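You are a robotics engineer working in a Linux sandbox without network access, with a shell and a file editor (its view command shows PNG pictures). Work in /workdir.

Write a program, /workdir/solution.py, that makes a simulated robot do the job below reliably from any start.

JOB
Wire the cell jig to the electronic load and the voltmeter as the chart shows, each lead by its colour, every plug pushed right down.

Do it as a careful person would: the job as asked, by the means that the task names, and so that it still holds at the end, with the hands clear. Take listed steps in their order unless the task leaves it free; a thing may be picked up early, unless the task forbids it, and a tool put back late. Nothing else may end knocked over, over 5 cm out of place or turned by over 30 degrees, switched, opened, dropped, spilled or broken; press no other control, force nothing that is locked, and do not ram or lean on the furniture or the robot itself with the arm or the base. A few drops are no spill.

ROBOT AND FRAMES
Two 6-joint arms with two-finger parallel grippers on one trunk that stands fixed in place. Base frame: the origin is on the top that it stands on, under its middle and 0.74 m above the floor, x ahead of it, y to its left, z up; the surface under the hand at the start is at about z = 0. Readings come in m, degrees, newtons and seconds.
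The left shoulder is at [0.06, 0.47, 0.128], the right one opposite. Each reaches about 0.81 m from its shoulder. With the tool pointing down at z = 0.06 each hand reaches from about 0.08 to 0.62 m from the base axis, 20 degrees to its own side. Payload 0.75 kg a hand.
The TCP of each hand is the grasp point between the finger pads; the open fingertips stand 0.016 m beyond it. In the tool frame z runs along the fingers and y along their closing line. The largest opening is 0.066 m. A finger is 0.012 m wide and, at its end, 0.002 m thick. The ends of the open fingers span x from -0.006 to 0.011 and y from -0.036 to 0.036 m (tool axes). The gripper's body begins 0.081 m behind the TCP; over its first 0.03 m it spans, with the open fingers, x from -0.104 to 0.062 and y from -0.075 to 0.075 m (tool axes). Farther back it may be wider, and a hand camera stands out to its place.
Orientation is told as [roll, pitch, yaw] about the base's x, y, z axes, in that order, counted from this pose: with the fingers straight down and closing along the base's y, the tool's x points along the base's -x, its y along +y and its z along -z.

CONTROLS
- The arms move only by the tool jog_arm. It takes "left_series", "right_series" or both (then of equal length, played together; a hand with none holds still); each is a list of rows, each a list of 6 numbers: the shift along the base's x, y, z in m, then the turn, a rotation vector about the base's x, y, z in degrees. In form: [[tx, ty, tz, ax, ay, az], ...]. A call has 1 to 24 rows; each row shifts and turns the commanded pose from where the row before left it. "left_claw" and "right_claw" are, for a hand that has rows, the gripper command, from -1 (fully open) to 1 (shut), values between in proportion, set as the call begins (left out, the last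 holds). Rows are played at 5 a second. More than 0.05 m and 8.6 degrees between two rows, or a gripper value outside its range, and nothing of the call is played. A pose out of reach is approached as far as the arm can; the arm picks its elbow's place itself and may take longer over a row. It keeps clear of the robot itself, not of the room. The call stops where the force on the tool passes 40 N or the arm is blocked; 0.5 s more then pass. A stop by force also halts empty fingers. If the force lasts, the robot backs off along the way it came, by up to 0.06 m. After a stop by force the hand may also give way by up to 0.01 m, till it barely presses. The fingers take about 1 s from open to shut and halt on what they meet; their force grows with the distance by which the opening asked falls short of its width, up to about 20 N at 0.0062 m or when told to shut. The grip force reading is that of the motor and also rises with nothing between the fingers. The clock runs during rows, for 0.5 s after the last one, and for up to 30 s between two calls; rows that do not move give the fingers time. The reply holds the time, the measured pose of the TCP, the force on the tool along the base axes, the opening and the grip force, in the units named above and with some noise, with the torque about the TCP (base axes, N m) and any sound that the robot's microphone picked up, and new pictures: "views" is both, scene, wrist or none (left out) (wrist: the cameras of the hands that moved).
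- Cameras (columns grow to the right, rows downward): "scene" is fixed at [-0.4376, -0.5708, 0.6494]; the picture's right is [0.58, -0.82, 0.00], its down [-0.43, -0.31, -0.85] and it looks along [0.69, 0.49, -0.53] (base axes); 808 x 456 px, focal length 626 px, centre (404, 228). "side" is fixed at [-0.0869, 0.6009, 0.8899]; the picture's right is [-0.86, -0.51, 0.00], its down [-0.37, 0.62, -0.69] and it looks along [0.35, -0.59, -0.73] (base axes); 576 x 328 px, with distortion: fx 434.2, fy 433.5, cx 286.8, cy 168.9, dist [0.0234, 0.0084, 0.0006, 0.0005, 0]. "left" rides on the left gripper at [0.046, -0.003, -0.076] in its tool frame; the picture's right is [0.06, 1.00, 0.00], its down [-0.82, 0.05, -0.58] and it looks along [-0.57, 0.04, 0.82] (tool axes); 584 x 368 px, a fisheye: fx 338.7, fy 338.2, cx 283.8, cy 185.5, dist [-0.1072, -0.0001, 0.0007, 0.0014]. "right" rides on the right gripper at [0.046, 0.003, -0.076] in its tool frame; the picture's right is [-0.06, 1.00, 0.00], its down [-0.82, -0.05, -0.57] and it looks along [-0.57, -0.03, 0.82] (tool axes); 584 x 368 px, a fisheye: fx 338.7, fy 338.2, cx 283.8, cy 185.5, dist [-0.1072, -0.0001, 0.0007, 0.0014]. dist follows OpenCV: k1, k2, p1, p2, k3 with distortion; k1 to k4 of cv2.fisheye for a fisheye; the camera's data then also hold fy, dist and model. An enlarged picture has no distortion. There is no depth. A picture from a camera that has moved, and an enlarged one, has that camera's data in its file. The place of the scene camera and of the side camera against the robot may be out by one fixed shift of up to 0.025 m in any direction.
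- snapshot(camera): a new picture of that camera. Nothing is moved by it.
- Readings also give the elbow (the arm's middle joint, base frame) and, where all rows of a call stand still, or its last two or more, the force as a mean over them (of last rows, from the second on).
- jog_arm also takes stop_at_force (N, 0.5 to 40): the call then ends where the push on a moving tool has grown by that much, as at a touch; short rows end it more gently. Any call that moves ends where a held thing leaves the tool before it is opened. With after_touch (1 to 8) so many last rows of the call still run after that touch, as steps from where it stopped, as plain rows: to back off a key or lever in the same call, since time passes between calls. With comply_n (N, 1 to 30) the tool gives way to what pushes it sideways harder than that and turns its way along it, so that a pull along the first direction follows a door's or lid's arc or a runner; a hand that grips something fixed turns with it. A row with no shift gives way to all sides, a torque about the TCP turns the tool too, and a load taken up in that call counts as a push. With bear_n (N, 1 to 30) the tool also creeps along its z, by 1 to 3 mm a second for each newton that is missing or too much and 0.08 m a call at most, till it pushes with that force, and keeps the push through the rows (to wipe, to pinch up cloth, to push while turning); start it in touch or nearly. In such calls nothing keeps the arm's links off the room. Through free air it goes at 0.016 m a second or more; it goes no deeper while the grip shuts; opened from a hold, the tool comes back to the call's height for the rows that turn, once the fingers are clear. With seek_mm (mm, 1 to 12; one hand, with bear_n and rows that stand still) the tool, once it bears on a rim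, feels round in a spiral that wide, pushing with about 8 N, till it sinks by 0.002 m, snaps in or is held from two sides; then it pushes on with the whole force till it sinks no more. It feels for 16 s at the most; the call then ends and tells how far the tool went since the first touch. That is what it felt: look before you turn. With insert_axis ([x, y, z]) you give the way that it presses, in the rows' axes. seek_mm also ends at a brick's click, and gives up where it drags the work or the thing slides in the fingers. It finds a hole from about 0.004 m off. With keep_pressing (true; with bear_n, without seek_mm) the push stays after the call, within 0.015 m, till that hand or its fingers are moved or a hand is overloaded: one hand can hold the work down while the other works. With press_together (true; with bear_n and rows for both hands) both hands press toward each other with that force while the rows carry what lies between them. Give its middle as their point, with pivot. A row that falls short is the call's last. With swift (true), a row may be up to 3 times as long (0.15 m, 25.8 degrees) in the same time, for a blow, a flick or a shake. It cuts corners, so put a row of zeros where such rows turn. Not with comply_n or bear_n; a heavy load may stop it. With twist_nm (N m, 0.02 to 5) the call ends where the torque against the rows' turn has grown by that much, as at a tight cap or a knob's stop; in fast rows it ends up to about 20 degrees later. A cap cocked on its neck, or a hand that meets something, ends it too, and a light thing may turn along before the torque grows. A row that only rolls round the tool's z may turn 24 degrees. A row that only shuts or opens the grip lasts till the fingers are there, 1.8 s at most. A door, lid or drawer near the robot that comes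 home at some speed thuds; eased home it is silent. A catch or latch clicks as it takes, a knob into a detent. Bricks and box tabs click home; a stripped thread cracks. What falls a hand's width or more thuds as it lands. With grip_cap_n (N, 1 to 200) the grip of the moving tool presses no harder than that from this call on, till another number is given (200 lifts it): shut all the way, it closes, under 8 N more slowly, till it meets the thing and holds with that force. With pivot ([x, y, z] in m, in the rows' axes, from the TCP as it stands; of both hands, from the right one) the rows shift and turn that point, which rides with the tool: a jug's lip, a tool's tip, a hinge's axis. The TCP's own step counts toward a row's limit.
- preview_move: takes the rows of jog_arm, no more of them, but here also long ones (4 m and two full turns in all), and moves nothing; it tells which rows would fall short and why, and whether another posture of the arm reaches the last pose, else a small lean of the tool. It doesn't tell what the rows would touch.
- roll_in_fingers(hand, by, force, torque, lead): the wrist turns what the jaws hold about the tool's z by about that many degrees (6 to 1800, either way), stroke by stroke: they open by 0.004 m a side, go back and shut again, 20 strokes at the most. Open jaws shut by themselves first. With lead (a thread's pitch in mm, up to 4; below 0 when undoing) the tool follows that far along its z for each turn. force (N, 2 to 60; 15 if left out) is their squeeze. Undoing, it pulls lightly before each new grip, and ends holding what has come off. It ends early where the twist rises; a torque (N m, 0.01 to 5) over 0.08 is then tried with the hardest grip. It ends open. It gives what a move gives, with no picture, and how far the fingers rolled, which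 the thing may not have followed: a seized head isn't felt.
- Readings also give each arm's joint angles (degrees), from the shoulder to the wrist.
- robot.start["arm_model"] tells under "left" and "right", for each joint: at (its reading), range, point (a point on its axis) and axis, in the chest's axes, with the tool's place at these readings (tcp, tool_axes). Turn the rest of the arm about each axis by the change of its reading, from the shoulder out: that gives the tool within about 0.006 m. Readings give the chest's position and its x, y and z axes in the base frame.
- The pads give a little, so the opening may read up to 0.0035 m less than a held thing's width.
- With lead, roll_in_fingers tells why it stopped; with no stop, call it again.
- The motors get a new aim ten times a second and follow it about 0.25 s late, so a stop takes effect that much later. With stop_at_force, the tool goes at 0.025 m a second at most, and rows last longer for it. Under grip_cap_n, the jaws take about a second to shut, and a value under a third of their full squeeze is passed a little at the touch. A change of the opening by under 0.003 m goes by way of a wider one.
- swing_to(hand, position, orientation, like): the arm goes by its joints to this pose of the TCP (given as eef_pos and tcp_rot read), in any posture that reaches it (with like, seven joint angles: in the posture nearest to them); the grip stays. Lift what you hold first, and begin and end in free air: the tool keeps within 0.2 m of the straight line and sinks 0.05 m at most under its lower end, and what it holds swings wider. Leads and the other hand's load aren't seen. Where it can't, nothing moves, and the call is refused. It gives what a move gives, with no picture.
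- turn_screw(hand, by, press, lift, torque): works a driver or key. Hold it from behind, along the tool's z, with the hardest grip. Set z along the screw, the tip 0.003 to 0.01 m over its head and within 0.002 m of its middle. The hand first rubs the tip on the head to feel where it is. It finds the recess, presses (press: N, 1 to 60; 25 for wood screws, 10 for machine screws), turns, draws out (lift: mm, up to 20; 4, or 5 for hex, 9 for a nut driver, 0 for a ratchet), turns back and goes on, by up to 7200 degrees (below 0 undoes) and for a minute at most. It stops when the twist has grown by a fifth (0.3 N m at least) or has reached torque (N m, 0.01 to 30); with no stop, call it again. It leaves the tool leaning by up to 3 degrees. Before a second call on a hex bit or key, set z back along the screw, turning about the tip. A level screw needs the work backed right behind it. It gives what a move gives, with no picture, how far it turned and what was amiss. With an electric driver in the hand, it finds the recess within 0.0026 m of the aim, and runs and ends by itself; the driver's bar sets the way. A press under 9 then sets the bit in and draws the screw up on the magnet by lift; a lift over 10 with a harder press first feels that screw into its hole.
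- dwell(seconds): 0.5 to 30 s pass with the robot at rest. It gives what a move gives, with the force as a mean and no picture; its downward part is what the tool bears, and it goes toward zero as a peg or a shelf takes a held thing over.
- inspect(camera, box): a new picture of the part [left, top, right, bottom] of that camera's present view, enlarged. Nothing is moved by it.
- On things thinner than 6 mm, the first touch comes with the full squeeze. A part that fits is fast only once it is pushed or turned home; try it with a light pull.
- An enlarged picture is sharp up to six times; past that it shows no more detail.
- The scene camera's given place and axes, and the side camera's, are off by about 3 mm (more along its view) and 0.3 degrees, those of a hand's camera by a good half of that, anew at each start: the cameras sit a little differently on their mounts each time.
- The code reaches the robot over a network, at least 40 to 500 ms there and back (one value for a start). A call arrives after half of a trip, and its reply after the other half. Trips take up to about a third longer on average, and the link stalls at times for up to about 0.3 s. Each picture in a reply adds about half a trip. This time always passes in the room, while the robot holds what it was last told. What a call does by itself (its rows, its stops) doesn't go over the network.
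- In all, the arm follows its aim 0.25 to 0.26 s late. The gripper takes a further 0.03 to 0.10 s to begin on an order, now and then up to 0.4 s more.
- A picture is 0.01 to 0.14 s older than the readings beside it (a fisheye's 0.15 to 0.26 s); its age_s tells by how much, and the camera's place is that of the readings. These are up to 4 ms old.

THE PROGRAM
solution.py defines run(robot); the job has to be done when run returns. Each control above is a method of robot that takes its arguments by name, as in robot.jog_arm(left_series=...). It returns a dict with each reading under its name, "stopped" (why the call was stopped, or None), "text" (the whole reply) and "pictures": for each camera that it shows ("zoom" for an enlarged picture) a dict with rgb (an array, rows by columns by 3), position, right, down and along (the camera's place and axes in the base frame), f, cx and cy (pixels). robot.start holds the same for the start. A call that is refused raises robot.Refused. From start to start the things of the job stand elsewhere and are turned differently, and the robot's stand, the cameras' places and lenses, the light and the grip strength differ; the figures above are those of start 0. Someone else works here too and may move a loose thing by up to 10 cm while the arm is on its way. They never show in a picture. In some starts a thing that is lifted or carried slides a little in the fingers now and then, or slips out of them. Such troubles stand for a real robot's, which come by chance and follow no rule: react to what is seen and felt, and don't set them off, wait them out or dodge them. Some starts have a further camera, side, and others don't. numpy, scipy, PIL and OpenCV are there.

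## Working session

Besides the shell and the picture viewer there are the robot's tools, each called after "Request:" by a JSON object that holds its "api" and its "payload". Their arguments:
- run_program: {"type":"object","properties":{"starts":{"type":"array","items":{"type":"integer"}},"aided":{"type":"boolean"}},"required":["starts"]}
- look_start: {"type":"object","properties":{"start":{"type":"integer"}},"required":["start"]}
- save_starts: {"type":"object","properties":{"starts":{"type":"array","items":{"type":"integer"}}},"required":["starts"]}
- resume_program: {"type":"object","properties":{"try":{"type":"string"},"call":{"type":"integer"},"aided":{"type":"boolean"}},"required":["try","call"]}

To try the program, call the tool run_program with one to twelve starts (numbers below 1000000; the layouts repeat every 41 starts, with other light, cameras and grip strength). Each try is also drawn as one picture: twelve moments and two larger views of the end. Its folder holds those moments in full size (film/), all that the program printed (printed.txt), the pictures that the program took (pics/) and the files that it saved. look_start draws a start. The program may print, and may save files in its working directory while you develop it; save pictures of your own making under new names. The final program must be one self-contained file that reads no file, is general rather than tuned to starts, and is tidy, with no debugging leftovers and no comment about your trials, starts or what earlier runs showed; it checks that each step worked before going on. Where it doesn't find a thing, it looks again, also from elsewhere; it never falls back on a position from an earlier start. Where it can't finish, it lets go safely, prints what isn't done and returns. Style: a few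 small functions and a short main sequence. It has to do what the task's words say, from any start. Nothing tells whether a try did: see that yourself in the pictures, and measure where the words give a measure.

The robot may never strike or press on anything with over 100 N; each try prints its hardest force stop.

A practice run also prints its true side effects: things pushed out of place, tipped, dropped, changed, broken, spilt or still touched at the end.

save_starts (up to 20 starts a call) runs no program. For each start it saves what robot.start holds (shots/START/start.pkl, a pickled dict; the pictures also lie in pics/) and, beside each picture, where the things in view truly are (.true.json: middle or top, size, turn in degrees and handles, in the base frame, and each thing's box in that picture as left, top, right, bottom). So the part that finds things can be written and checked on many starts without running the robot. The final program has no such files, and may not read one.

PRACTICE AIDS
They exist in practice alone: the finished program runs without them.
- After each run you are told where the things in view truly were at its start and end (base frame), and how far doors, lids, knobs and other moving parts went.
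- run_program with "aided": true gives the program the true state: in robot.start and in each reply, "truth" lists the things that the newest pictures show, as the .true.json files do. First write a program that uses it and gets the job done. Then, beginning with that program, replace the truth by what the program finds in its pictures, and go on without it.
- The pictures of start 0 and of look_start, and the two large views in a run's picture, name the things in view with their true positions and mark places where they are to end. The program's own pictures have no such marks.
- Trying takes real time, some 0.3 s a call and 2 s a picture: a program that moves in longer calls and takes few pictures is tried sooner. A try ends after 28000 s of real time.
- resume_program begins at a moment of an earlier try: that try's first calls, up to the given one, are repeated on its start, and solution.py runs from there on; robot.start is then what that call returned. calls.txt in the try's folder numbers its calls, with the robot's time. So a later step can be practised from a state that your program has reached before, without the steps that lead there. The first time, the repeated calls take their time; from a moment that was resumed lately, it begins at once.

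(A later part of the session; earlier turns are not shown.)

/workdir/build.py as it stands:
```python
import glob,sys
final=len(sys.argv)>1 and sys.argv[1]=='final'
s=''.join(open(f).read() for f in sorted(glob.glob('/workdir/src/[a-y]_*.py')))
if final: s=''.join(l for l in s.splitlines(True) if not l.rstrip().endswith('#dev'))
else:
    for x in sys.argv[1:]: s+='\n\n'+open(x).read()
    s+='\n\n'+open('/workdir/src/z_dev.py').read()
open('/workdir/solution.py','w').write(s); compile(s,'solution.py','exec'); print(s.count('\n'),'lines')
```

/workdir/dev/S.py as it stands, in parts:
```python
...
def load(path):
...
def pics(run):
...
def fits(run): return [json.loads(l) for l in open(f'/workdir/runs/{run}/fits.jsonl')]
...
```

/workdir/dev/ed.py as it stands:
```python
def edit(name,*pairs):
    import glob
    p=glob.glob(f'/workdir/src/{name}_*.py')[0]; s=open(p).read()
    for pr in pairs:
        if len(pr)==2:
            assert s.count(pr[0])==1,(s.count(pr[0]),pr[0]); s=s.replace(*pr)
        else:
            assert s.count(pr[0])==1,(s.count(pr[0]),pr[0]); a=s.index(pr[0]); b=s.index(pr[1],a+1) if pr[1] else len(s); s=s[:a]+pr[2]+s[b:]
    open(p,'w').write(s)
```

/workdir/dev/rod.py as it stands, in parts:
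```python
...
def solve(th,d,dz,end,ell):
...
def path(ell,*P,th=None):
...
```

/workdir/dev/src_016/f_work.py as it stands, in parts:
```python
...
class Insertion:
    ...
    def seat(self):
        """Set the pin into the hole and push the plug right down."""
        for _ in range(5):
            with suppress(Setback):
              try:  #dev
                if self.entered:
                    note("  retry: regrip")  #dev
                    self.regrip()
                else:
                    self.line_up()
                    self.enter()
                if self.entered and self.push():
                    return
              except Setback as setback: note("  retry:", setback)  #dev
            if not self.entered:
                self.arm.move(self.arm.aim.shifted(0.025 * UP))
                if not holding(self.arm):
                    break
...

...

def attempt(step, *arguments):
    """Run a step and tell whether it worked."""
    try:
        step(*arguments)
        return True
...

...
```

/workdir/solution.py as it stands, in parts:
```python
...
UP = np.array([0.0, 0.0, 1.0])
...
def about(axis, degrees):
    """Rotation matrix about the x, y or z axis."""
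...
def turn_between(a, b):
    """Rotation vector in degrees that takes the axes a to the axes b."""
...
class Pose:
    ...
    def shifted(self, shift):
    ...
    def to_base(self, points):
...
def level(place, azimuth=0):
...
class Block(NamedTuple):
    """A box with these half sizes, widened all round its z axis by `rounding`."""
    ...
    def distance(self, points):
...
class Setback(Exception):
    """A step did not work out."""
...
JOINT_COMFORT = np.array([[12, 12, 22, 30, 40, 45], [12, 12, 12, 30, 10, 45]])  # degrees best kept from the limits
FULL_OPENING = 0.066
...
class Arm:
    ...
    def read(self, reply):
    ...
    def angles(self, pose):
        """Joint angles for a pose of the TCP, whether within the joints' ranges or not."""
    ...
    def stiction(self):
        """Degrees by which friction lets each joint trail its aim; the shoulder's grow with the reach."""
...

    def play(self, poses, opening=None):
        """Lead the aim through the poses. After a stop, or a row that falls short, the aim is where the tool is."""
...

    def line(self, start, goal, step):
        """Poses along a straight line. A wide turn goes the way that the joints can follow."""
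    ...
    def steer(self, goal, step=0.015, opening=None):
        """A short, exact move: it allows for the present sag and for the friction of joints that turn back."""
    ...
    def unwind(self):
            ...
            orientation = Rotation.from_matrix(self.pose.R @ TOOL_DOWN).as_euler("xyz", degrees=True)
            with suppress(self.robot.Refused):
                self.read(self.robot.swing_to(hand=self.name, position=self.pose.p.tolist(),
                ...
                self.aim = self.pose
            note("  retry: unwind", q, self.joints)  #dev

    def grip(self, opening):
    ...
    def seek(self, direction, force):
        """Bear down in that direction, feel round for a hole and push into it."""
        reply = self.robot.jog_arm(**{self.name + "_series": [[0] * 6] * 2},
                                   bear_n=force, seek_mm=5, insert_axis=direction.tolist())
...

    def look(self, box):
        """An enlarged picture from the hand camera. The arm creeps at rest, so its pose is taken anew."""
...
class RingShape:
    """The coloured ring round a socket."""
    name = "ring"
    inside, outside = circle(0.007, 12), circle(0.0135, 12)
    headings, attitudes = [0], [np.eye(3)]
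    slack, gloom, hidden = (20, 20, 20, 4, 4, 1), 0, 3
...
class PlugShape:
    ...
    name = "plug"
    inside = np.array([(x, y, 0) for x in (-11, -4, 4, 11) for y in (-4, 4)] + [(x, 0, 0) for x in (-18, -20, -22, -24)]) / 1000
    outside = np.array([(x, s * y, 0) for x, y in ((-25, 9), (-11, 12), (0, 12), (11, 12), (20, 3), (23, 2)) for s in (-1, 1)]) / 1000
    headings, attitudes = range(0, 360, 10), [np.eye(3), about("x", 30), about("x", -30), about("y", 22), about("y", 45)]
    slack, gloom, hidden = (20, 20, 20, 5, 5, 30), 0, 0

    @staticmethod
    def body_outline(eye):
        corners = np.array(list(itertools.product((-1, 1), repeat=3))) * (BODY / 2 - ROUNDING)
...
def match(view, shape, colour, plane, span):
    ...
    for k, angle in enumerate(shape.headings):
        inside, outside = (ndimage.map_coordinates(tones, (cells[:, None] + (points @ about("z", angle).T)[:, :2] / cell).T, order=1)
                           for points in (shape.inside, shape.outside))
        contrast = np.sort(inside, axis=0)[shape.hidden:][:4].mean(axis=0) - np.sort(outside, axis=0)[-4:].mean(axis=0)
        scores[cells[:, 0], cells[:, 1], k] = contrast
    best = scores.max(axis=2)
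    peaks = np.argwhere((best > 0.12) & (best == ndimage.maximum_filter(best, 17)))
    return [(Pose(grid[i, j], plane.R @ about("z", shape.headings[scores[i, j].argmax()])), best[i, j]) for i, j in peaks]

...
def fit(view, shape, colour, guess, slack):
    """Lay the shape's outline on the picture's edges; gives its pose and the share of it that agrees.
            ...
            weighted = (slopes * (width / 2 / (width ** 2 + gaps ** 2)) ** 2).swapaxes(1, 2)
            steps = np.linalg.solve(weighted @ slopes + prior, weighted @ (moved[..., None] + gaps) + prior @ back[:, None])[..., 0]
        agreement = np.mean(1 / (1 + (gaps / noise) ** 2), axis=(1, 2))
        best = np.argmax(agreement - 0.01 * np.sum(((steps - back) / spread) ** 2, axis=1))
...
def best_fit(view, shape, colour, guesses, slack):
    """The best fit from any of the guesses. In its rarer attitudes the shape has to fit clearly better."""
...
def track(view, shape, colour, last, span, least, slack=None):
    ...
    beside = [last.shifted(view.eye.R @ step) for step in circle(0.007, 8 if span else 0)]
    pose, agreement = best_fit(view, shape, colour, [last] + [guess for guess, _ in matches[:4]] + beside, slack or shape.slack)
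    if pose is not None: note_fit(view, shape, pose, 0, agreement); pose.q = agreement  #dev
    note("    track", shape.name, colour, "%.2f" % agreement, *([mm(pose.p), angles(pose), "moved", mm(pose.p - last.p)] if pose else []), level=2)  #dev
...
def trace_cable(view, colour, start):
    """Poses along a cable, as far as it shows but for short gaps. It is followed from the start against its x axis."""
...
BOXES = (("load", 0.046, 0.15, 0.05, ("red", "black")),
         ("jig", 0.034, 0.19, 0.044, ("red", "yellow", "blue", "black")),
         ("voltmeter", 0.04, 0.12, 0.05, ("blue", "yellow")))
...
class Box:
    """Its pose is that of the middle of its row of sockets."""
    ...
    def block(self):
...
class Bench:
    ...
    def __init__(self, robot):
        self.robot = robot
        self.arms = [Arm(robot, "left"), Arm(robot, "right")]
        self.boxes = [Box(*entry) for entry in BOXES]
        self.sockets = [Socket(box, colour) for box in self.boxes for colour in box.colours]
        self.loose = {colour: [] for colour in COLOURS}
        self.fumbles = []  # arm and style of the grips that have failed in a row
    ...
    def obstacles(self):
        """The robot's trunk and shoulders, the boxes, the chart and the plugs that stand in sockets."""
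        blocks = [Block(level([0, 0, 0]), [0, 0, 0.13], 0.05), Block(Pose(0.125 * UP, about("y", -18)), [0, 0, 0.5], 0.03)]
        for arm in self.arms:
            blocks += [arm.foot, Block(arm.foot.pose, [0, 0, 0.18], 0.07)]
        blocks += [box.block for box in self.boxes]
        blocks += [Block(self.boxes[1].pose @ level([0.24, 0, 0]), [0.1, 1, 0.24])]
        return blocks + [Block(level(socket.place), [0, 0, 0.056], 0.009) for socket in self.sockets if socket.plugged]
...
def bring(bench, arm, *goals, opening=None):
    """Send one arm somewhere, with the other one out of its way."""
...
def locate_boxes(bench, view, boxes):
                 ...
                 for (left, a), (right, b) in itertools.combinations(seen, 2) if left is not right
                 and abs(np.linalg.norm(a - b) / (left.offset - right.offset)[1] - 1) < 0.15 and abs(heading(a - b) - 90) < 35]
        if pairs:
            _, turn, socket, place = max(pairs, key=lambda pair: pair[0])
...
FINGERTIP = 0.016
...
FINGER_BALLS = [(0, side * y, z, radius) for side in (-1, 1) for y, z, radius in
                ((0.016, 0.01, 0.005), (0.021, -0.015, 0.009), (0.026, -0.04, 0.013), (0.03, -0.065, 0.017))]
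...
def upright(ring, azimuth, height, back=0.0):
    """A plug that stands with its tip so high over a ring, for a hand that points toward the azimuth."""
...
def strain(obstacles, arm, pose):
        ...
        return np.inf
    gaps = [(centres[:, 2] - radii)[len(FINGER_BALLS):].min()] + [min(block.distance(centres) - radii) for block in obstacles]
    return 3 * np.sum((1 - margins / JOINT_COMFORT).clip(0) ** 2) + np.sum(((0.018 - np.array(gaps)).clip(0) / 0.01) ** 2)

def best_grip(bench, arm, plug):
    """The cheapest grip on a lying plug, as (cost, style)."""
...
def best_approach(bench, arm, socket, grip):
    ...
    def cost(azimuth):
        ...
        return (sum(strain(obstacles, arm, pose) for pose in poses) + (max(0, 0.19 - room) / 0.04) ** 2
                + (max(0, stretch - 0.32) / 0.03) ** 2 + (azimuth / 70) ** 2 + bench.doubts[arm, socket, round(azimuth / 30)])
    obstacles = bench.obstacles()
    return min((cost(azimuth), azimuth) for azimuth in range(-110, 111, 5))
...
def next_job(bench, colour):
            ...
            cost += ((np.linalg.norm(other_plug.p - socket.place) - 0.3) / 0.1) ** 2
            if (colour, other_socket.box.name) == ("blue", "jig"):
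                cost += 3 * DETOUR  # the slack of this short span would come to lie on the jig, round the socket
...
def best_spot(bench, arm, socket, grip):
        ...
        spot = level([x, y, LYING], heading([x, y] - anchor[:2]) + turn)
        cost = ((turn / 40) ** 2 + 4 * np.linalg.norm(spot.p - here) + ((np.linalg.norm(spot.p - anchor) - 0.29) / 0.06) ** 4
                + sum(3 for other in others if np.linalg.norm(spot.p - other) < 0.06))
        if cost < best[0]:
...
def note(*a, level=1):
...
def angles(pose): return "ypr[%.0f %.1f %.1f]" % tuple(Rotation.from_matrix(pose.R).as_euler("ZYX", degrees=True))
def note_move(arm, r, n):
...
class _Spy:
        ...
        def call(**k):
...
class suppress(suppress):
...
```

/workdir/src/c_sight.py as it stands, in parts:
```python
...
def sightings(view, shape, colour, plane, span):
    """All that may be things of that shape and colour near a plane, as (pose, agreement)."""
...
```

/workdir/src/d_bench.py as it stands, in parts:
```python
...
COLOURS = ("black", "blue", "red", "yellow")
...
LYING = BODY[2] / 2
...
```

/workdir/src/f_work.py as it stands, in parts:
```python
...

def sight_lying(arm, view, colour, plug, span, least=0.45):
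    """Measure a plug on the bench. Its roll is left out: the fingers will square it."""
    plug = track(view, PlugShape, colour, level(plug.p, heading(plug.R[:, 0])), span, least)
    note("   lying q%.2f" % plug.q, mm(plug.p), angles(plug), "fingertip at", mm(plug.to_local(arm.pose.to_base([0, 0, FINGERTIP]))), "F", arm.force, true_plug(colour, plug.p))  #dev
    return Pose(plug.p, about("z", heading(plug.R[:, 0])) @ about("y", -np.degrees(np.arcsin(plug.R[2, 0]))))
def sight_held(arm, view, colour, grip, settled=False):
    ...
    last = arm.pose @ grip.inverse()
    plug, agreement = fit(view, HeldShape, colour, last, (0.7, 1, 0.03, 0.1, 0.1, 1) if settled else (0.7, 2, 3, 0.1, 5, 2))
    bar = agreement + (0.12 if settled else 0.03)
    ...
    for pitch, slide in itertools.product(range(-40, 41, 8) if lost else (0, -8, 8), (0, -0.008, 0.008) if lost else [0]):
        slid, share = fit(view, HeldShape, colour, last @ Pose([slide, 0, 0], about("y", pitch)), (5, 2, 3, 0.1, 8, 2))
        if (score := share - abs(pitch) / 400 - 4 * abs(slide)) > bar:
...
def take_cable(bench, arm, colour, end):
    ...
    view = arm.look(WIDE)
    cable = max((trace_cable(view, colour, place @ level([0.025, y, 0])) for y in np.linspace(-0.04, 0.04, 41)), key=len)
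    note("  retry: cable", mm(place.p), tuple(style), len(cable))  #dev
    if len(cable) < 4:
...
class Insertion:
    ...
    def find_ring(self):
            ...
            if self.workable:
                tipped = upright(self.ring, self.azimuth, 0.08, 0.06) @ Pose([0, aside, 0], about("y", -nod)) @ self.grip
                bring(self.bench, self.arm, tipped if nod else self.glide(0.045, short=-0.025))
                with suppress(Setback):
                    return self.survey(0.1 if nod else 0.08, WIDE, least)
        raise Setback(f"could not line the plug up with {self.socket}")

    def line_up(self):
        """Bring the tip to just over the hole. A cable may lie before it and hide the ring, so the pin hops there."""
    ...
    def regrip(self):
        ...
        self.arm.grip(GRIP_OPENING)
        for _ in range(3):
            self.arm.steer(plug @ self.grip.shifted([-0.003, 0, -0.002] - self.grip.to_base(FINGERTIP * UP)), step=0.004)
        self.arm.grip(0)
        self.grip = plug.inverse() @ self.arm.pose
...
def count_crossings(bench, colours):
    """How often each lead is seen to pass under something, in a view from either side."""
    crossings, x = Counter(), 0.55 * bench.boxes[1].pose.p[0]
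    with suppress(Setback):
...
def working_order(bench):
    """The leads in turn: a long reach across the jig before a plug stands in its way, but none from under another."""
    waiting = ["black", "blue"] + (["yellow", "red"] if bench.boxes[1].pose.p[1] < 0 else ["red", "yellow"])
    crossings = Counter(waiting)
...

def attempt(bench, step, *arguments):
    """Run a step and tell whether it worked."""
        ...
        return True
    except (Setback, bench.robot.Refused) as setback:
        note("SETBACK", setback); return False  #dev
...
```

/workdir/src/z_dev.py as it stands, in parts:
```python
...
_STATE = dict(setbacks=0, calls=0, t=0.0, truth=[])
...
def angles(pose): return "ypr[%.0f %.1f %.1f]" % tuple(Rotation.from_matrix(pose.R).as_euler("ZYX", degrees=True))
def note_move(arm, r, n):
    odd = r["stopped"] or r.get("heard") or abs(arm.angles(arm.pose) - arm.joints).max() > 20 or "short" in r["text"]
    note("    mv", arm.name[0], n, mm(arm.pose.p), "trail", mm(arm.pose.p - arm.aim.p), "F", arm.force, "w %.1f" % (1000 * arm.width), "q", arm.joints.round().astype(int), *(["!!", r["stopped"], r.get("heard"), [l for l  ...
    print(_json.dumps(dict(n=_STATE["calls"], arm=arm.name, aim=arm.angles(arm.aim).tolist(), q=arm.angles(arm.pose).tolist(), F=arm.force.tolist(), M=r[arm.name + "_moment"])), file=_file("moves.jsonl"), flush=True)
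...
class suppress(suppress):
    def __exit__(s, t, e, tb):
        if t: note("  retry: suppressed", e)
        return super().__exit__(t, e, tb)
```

```bash
cd /workdir && cp -r src dev/src_034 && python - <<'E'
import sys,re; sys.path.insert(0,'dev')
from ed import edit
edit('b',
('    def play(self, poses, opening=None):','    def line(self','''    def call(self, control, **arguments):
        try:
            reply = control(**arguments)
        except self.robot.Refused as refusal:
            raise Setback(f"the {self.name} arm refused a move") from refusal
        self.read(reply)
        return reply

    def play(self, poses, opening=None):
        """Lead the aim through the poses. After a stop, or a row that falls short, the aim is where the tool is."""
        claw = {} if opening is None else {self.name + "_claw": 1 - 2 * opening / FULL_OPENING}
        for first in range(0, len(poses), 24):
            legs = list(itertools.pairwise([self.aim] + poses[first:first + 24]))
            rows = [np.r_[b.p - a.p, turn_between(a.R, b.R)].tolist() for a, b in legs]
            reply = self.call(self.robot.jog_arm, **{self.name + "_series": rows}, **claw)
            for a, b in legs:
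                self.windup = (self.windup + self.angles(b) - self.angles(a)).clip(-self.stiction(), self.stiction())
                self.aim = b
            note_move(self, reply, len(rows))  #dev
            if reply["stopped"] or "short" in reply["text"]:
                missed, self.aim = np.linalg.norm(poses[-1].p - self.pose.p), self.pose
                if reply["stopped"] or missed > 0.022:
                    raise Setback(f"the {self.name} arm did not get where it was sent")
                return

'''),
('            with suppress(self.robot.Refused):','            note("  retry: unwind"','''            with suppress(Setback):
                self.call(self.robot.swing_to, hand=self.name, position=self.pose.p.tolist(),
                          orientation=orientation.tolist(), like=np.insert(q, 2, 0).tolist())
                self.aim = self.pose
'''),
('        reply = self.robot.jog_arm(**{self.name + "_series": [[0] * 6] * 2},','    def look(','''        self.call(self.robot.jog_arm, **{self.name + "_series": [[0] * 6] * 2},
                  bear_n=force, seek_mm=5, insert_axis=direction.tolist())
        self.aim, self.windup = self.pose, np.zeros(6)
        note("  seek", force, self.heard, self.reply["stopped"], [l for l in self.reply["text"].split("\\n") if "first touch" in l])  #dev

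'''))
edit('c',
('''    inside = np.array([(x, y, 0) for x in (-11,''','''    slack, gloom, hidden = (20, 20, 20, 5, 5, 30)''','''    inside = np.array([(x, y, 0) for x in (-11, -4, 4, 11) for y in (-4, 4)]
                      + [(x, 0, 0) for x in (-18, -20, -22, -24)]) / 1000
    outside = np.array([(x, side * y, 0) for x, y in ((-25, 9), (-11, 12), (0, 12), (11, 12), (20, 3), (23, 2))
                        for side in (-1, 1)]) / 1000
    headings = range(0, 360, 10)
    attitudes = [np.eye(3), about("x", 30), about("x", -30), about("y", 22), about("y", 45)]
'''),
('''    """The coloured ring round a socket."""''','''    """The coloured ring round a socket.

    A shape has its colour at the points `inside`, of which `hidden` may be covered, and not at those `outside`.
    """'''),
('''        inside, outside = (ndimage.map_coordinates(''','''    best = scores.max(axis=2)''','''        inside, outside = (
            np.sort(ndimage.map_coordinates(tones, (cells[:, None] + points[:, :2] / cell).T, order=1), axis=0)
            for points in (shape.inside @ about("z", -angle), shape.outside @ about("z", -angle)))
        scores[cells[:, 0], cells[:, 1], k] = inside[shape.hidden:][:4].mean(axis=0) - outside[-4:].mean(axis=0)
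'''),
('''    best = scores.max(axis=2)
''','''    best, turns = scores.max(axis=2), np.take(shape.headings, scores.argmax(axis=2))
'''),
('about("z", shape.headings[scores[i, j].argmax()])','about("z", turns[i, j])'),
('''            steps = np.linalg.solve(weighted @ slopes + prior, weighted @ (moved[..., None] + gaps) + prior @ back[:, None])[..., 0]
''','''            pull = weighted @ (moved[..., None] + gaps) + prior @ back[:, None]
            steps = np.linalg.solve(weighted @ slopes + prior, pull)[..., 0]
'''),
('''    pose, agreement = best_fit(view, shape, colour, [last] + [guess for guess, _ in matches[:4]] + beside, slack or shape.slack)
''','''    guesses = [last] + [guess for guess, _ in matches[:4]] + beside
    pose, agreement = best_fit(view, shape, colour, guesses, slack or shape.slack)
'''))
edit('d',
('''        blocks = [Block(level([0, 0, 0]), [0, 0, 0.13], 0.05), Block(Pose(0.125 * UP, about("y", -18)), [0, 0, 0.5], 0.03)]
''','''        blocks = [Block(level([0, 0, 0]), [0, 0, 0.13], 0.05),
                  Block(Pose(0.125 * UP, about("y", -18)), [0, 0, 0.5], 0.03)]
'''),
('''        self.robot = robot
        self.arms''','''        self.arms'''),
('''        self.boxes = [Box(*entry) for entry in BOXES]
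''','''        self.boxes = [Box(*entry) for entry in BOXES]
        self.jig = self.boxes[1]
'''),
('Block(self.boxes[1].pose @','Block(self.jig.pose @'),
(''' - 1) < 0.15 and abs(heading''',''' - 1) < 0.15
                 and abs(heading'''))
edit('e',
('    gaps = [(centres[:, 2] - radii)','def best_grip','''    gaps = np.array([(centres[:, 2] - radii)[len(FINGER_BALLS):].min()]
                    + [min(block.distance(centres) - radii) for block in obstacles])
    return 3 * np.sum((1 - margins / JOINT_COMFORT).clip(0) ** 2) + np.sum(((0.018 - gaps).clip(0) / 0.01) ** 2)


'''),
('''(azimuth / 70) ** 2 + bench.doubts''','''(azimuth / 70) ** 2
                + bench.doubts'''),
('''np.linalg.norm(spot.p - here) + ((''','''np.linalg.norm(spot.p - here)
                + (('''),
('if (colour, other_socket.box.name) == ("blue", "jig"):','if colour == "blue" and other_socket.box is bench.jig:'))
edit('f',
('    plug, agreement = fit(view, HeldShape, colour, last, (0.7','        slid, share =','''    slack = (0.7, 1, 0.03, 0.1, 0.1, 1) if settled else (0.7, 2, 3, 0.1, 5, 2)
    plug, agreement = fit(view, HeldShape, colour, last, slack)
    bar = agreement + (0.12 if settled else 0.03)
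    lost = agreement < (0.22 if settled else 0.45)
    pitches, slides = (range(-40, 41, 8), (0, -0.008, 0.008)) if lost else ((0, -8, 8), [0])
    for pitch, slide in itertools.product(pitches, slides):
'''),
('''    cable = max((trace_cable(view, colour, place @ level([0.025, y, 0])) for y in np.linspace(-0.04, 0.04, 41)), key=len)
''','''    starts = [place @ level([0.025, y, 0]) for y in np.linspace(-0.04, 0.04, 41)]
    cable = max((trace_cable(view, colour, start) for start in starts), key=len)
'''),
('''                tipped = upright(self.ring, self.azimuth, 0.08, 0.06) @ Pose([0, aside, 0], about("y", -nod)) @ self.grip
                bring(self.bench, self.arm, tipped if nod''','''                tipped = upright(self.ring, self.azimuth, 0.08, 0.06) @ Pose([0, aside, 0], about("y", -nod))
                bring(self.bench, self.arm, tipped @ self.grip if nod'''),
('''        for _ in range(3):
            self.arm.steer(plug @ self.grip.shifted([-0.003, 0, -0.002] - self.grip.to_base(FINGERTIP * UP)), step=0.004)
''','''        hold = self.grip.shifted([-0.003, 0, -0.002] - self.grip.to_base(FINGERTIP * UP))
        for _ in range(3):
            self.arm.steer(plug @ hold, step=0.004)
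'''),
('0.55 * bench.boxes[1].pose','0.55 * bench.jig.pose'),('if bench.boxes[1].pose.p[1] < 0','if bench.jig.pose.p[1] < 0'),
('def attempt(bench, step,','def attempt(step,'),('except (Setback, bench.robot.Refused) as setback','except Setback as setback'))
p='src/f_work.py'; s=open(p).read().replace('attempt(bench, ','attempt('); open(p,'w').write(s)
E
python build.py final; awk 'length>120' solution.py; python - <<'E'
import ast,re,collections
s=open('/workdir/solution.py').read(); t=ast.parse(s)
names=[n.name for n in ast.walk(t) if isinstance(n,(ast.FunctionDef,ast.ClassDef))]+[x.id for n in t.body if isinstance(n,ast.Assign) for tg in n.targets for x in ast.walk(tg) if isinstance(x,ast.Name)]
print([n for n in names if len(re.findall(r'\b'+n+r'\b',s))<2])
import builtins,symtable
g={}; exec(s,g)
def walk(tb):
    for sy in tb.get_symbols():
        if sy.is_global() and sy.get_name() not in g and not hasattr(builtins,sy.get_name()): print('undefined',tb.get_name(),sy.get_name())
        if tb.get_type()=='function' and sy.is_local() and not sy.is_referenced() and sy.get_name() not in('_','self') and not any(sy.get_name() in [x.get_name() for x in c.get_symbols()] for c in tb.get_children()): print('unused',tb.get_name(),sy.get_name())
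    for c in tb.get_children(): walk(c)
walk(symtable.symtable(s,'s','exec'))
E
python build.py
```

```text
1256 lines
['run', '__matmul__', '__str__']
undefined top side
undefined top y
undefined top z
undefined top radius
unused genexpr .0
unused line turn
unused line q0
unused line q1
unused genexpr .0
unused move step
unused match turns
unused genexpr .0
unused edge_offsets line
unused trace_cable y
unused is_crossed band
unused is_crossed x
unused free colour
unused anchors colour
unused above pose
unused above height
unused genexpr .0
unused locate_boxes plane
unused locate_boxes rings
unused find_boxes placed
unused genexpr .0
unused genexpr .0
unused genexpr .0
unused genexpr .0
unused genexpr .0
unused genexpr .0
unused genexpr .0
unused genexpr .0
unused genexpr .0
unused genexpr .0
unused genexpr .0
unused genexpr .0
unused genexpr .0
unused genexpr .0
unused sight_lying arm
unused genexpr .0
unused genexpr .0
unused genexpr .0
unused genexpr .0
unused genexpr .0
1338 lines
```

```bash
cd /workdir && python - <<'E'
p='src/f_work.py'; s=open(p).read().replace('sight_lying(arm, ','sight_lying(').replace('    note("   lying q','    arm = _STATE["arm"]; note("   lying q'); open(p,'w').write(s)
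p='src/z_dev.py'; s=open(p).read().replace('def note_move(arm, r, n):\n','def note_move(arm, r, n):\n    _STATE["arm"] = arm\n').replace('if t: note("  retry: suppressed", e)','if t and tb.tb_frame.f_code.co_name != "drift": note("  retry: suppressed", e)'); open(p,'w').write(s)
E
python build.py; cd dev && python - <<'E'
from S import *
v=load(pics('034_start3076')[19])
print([(c,p.p,round(a,2)) for c in COLOURS for p,a in sightings(v,PlugShape,c,level([0.22,v.eye.p[1],LYING]),0.3) if a>0.46])
print([(f['p'],round(f['q'],2)) for f in fits('034_start3076') if f['n']==19 and f['q']>0.46])
E
```

```text
1339 lines
[('black', array([ 0.2946, -0.3244, -0.0011]), np.float64(0.77)), ('black', array([0.3256, 0.1139, 0.0124]), np.float64(0.51)), ('blue', array([ 0.3122, -0.2528, -0.0104]), np.float64(0.57)), ('red', array([ 0.2451, -0.2296,  0.0006]), np.float64(0.81))]
[([0.2945640565565985, -0.32444828622245253, -0.0010577418288659592], 0.77), ([0.32561803361434, 0.11392961328320798, 0.012390601591473448], 0.51), ([0.31224691878066707, -0.2528297267886586, -0.010370159434059846], 0.57), ([0.24514452032928427, -0.22955164749164458, 0.0006075699435578089], 0.81)]
```

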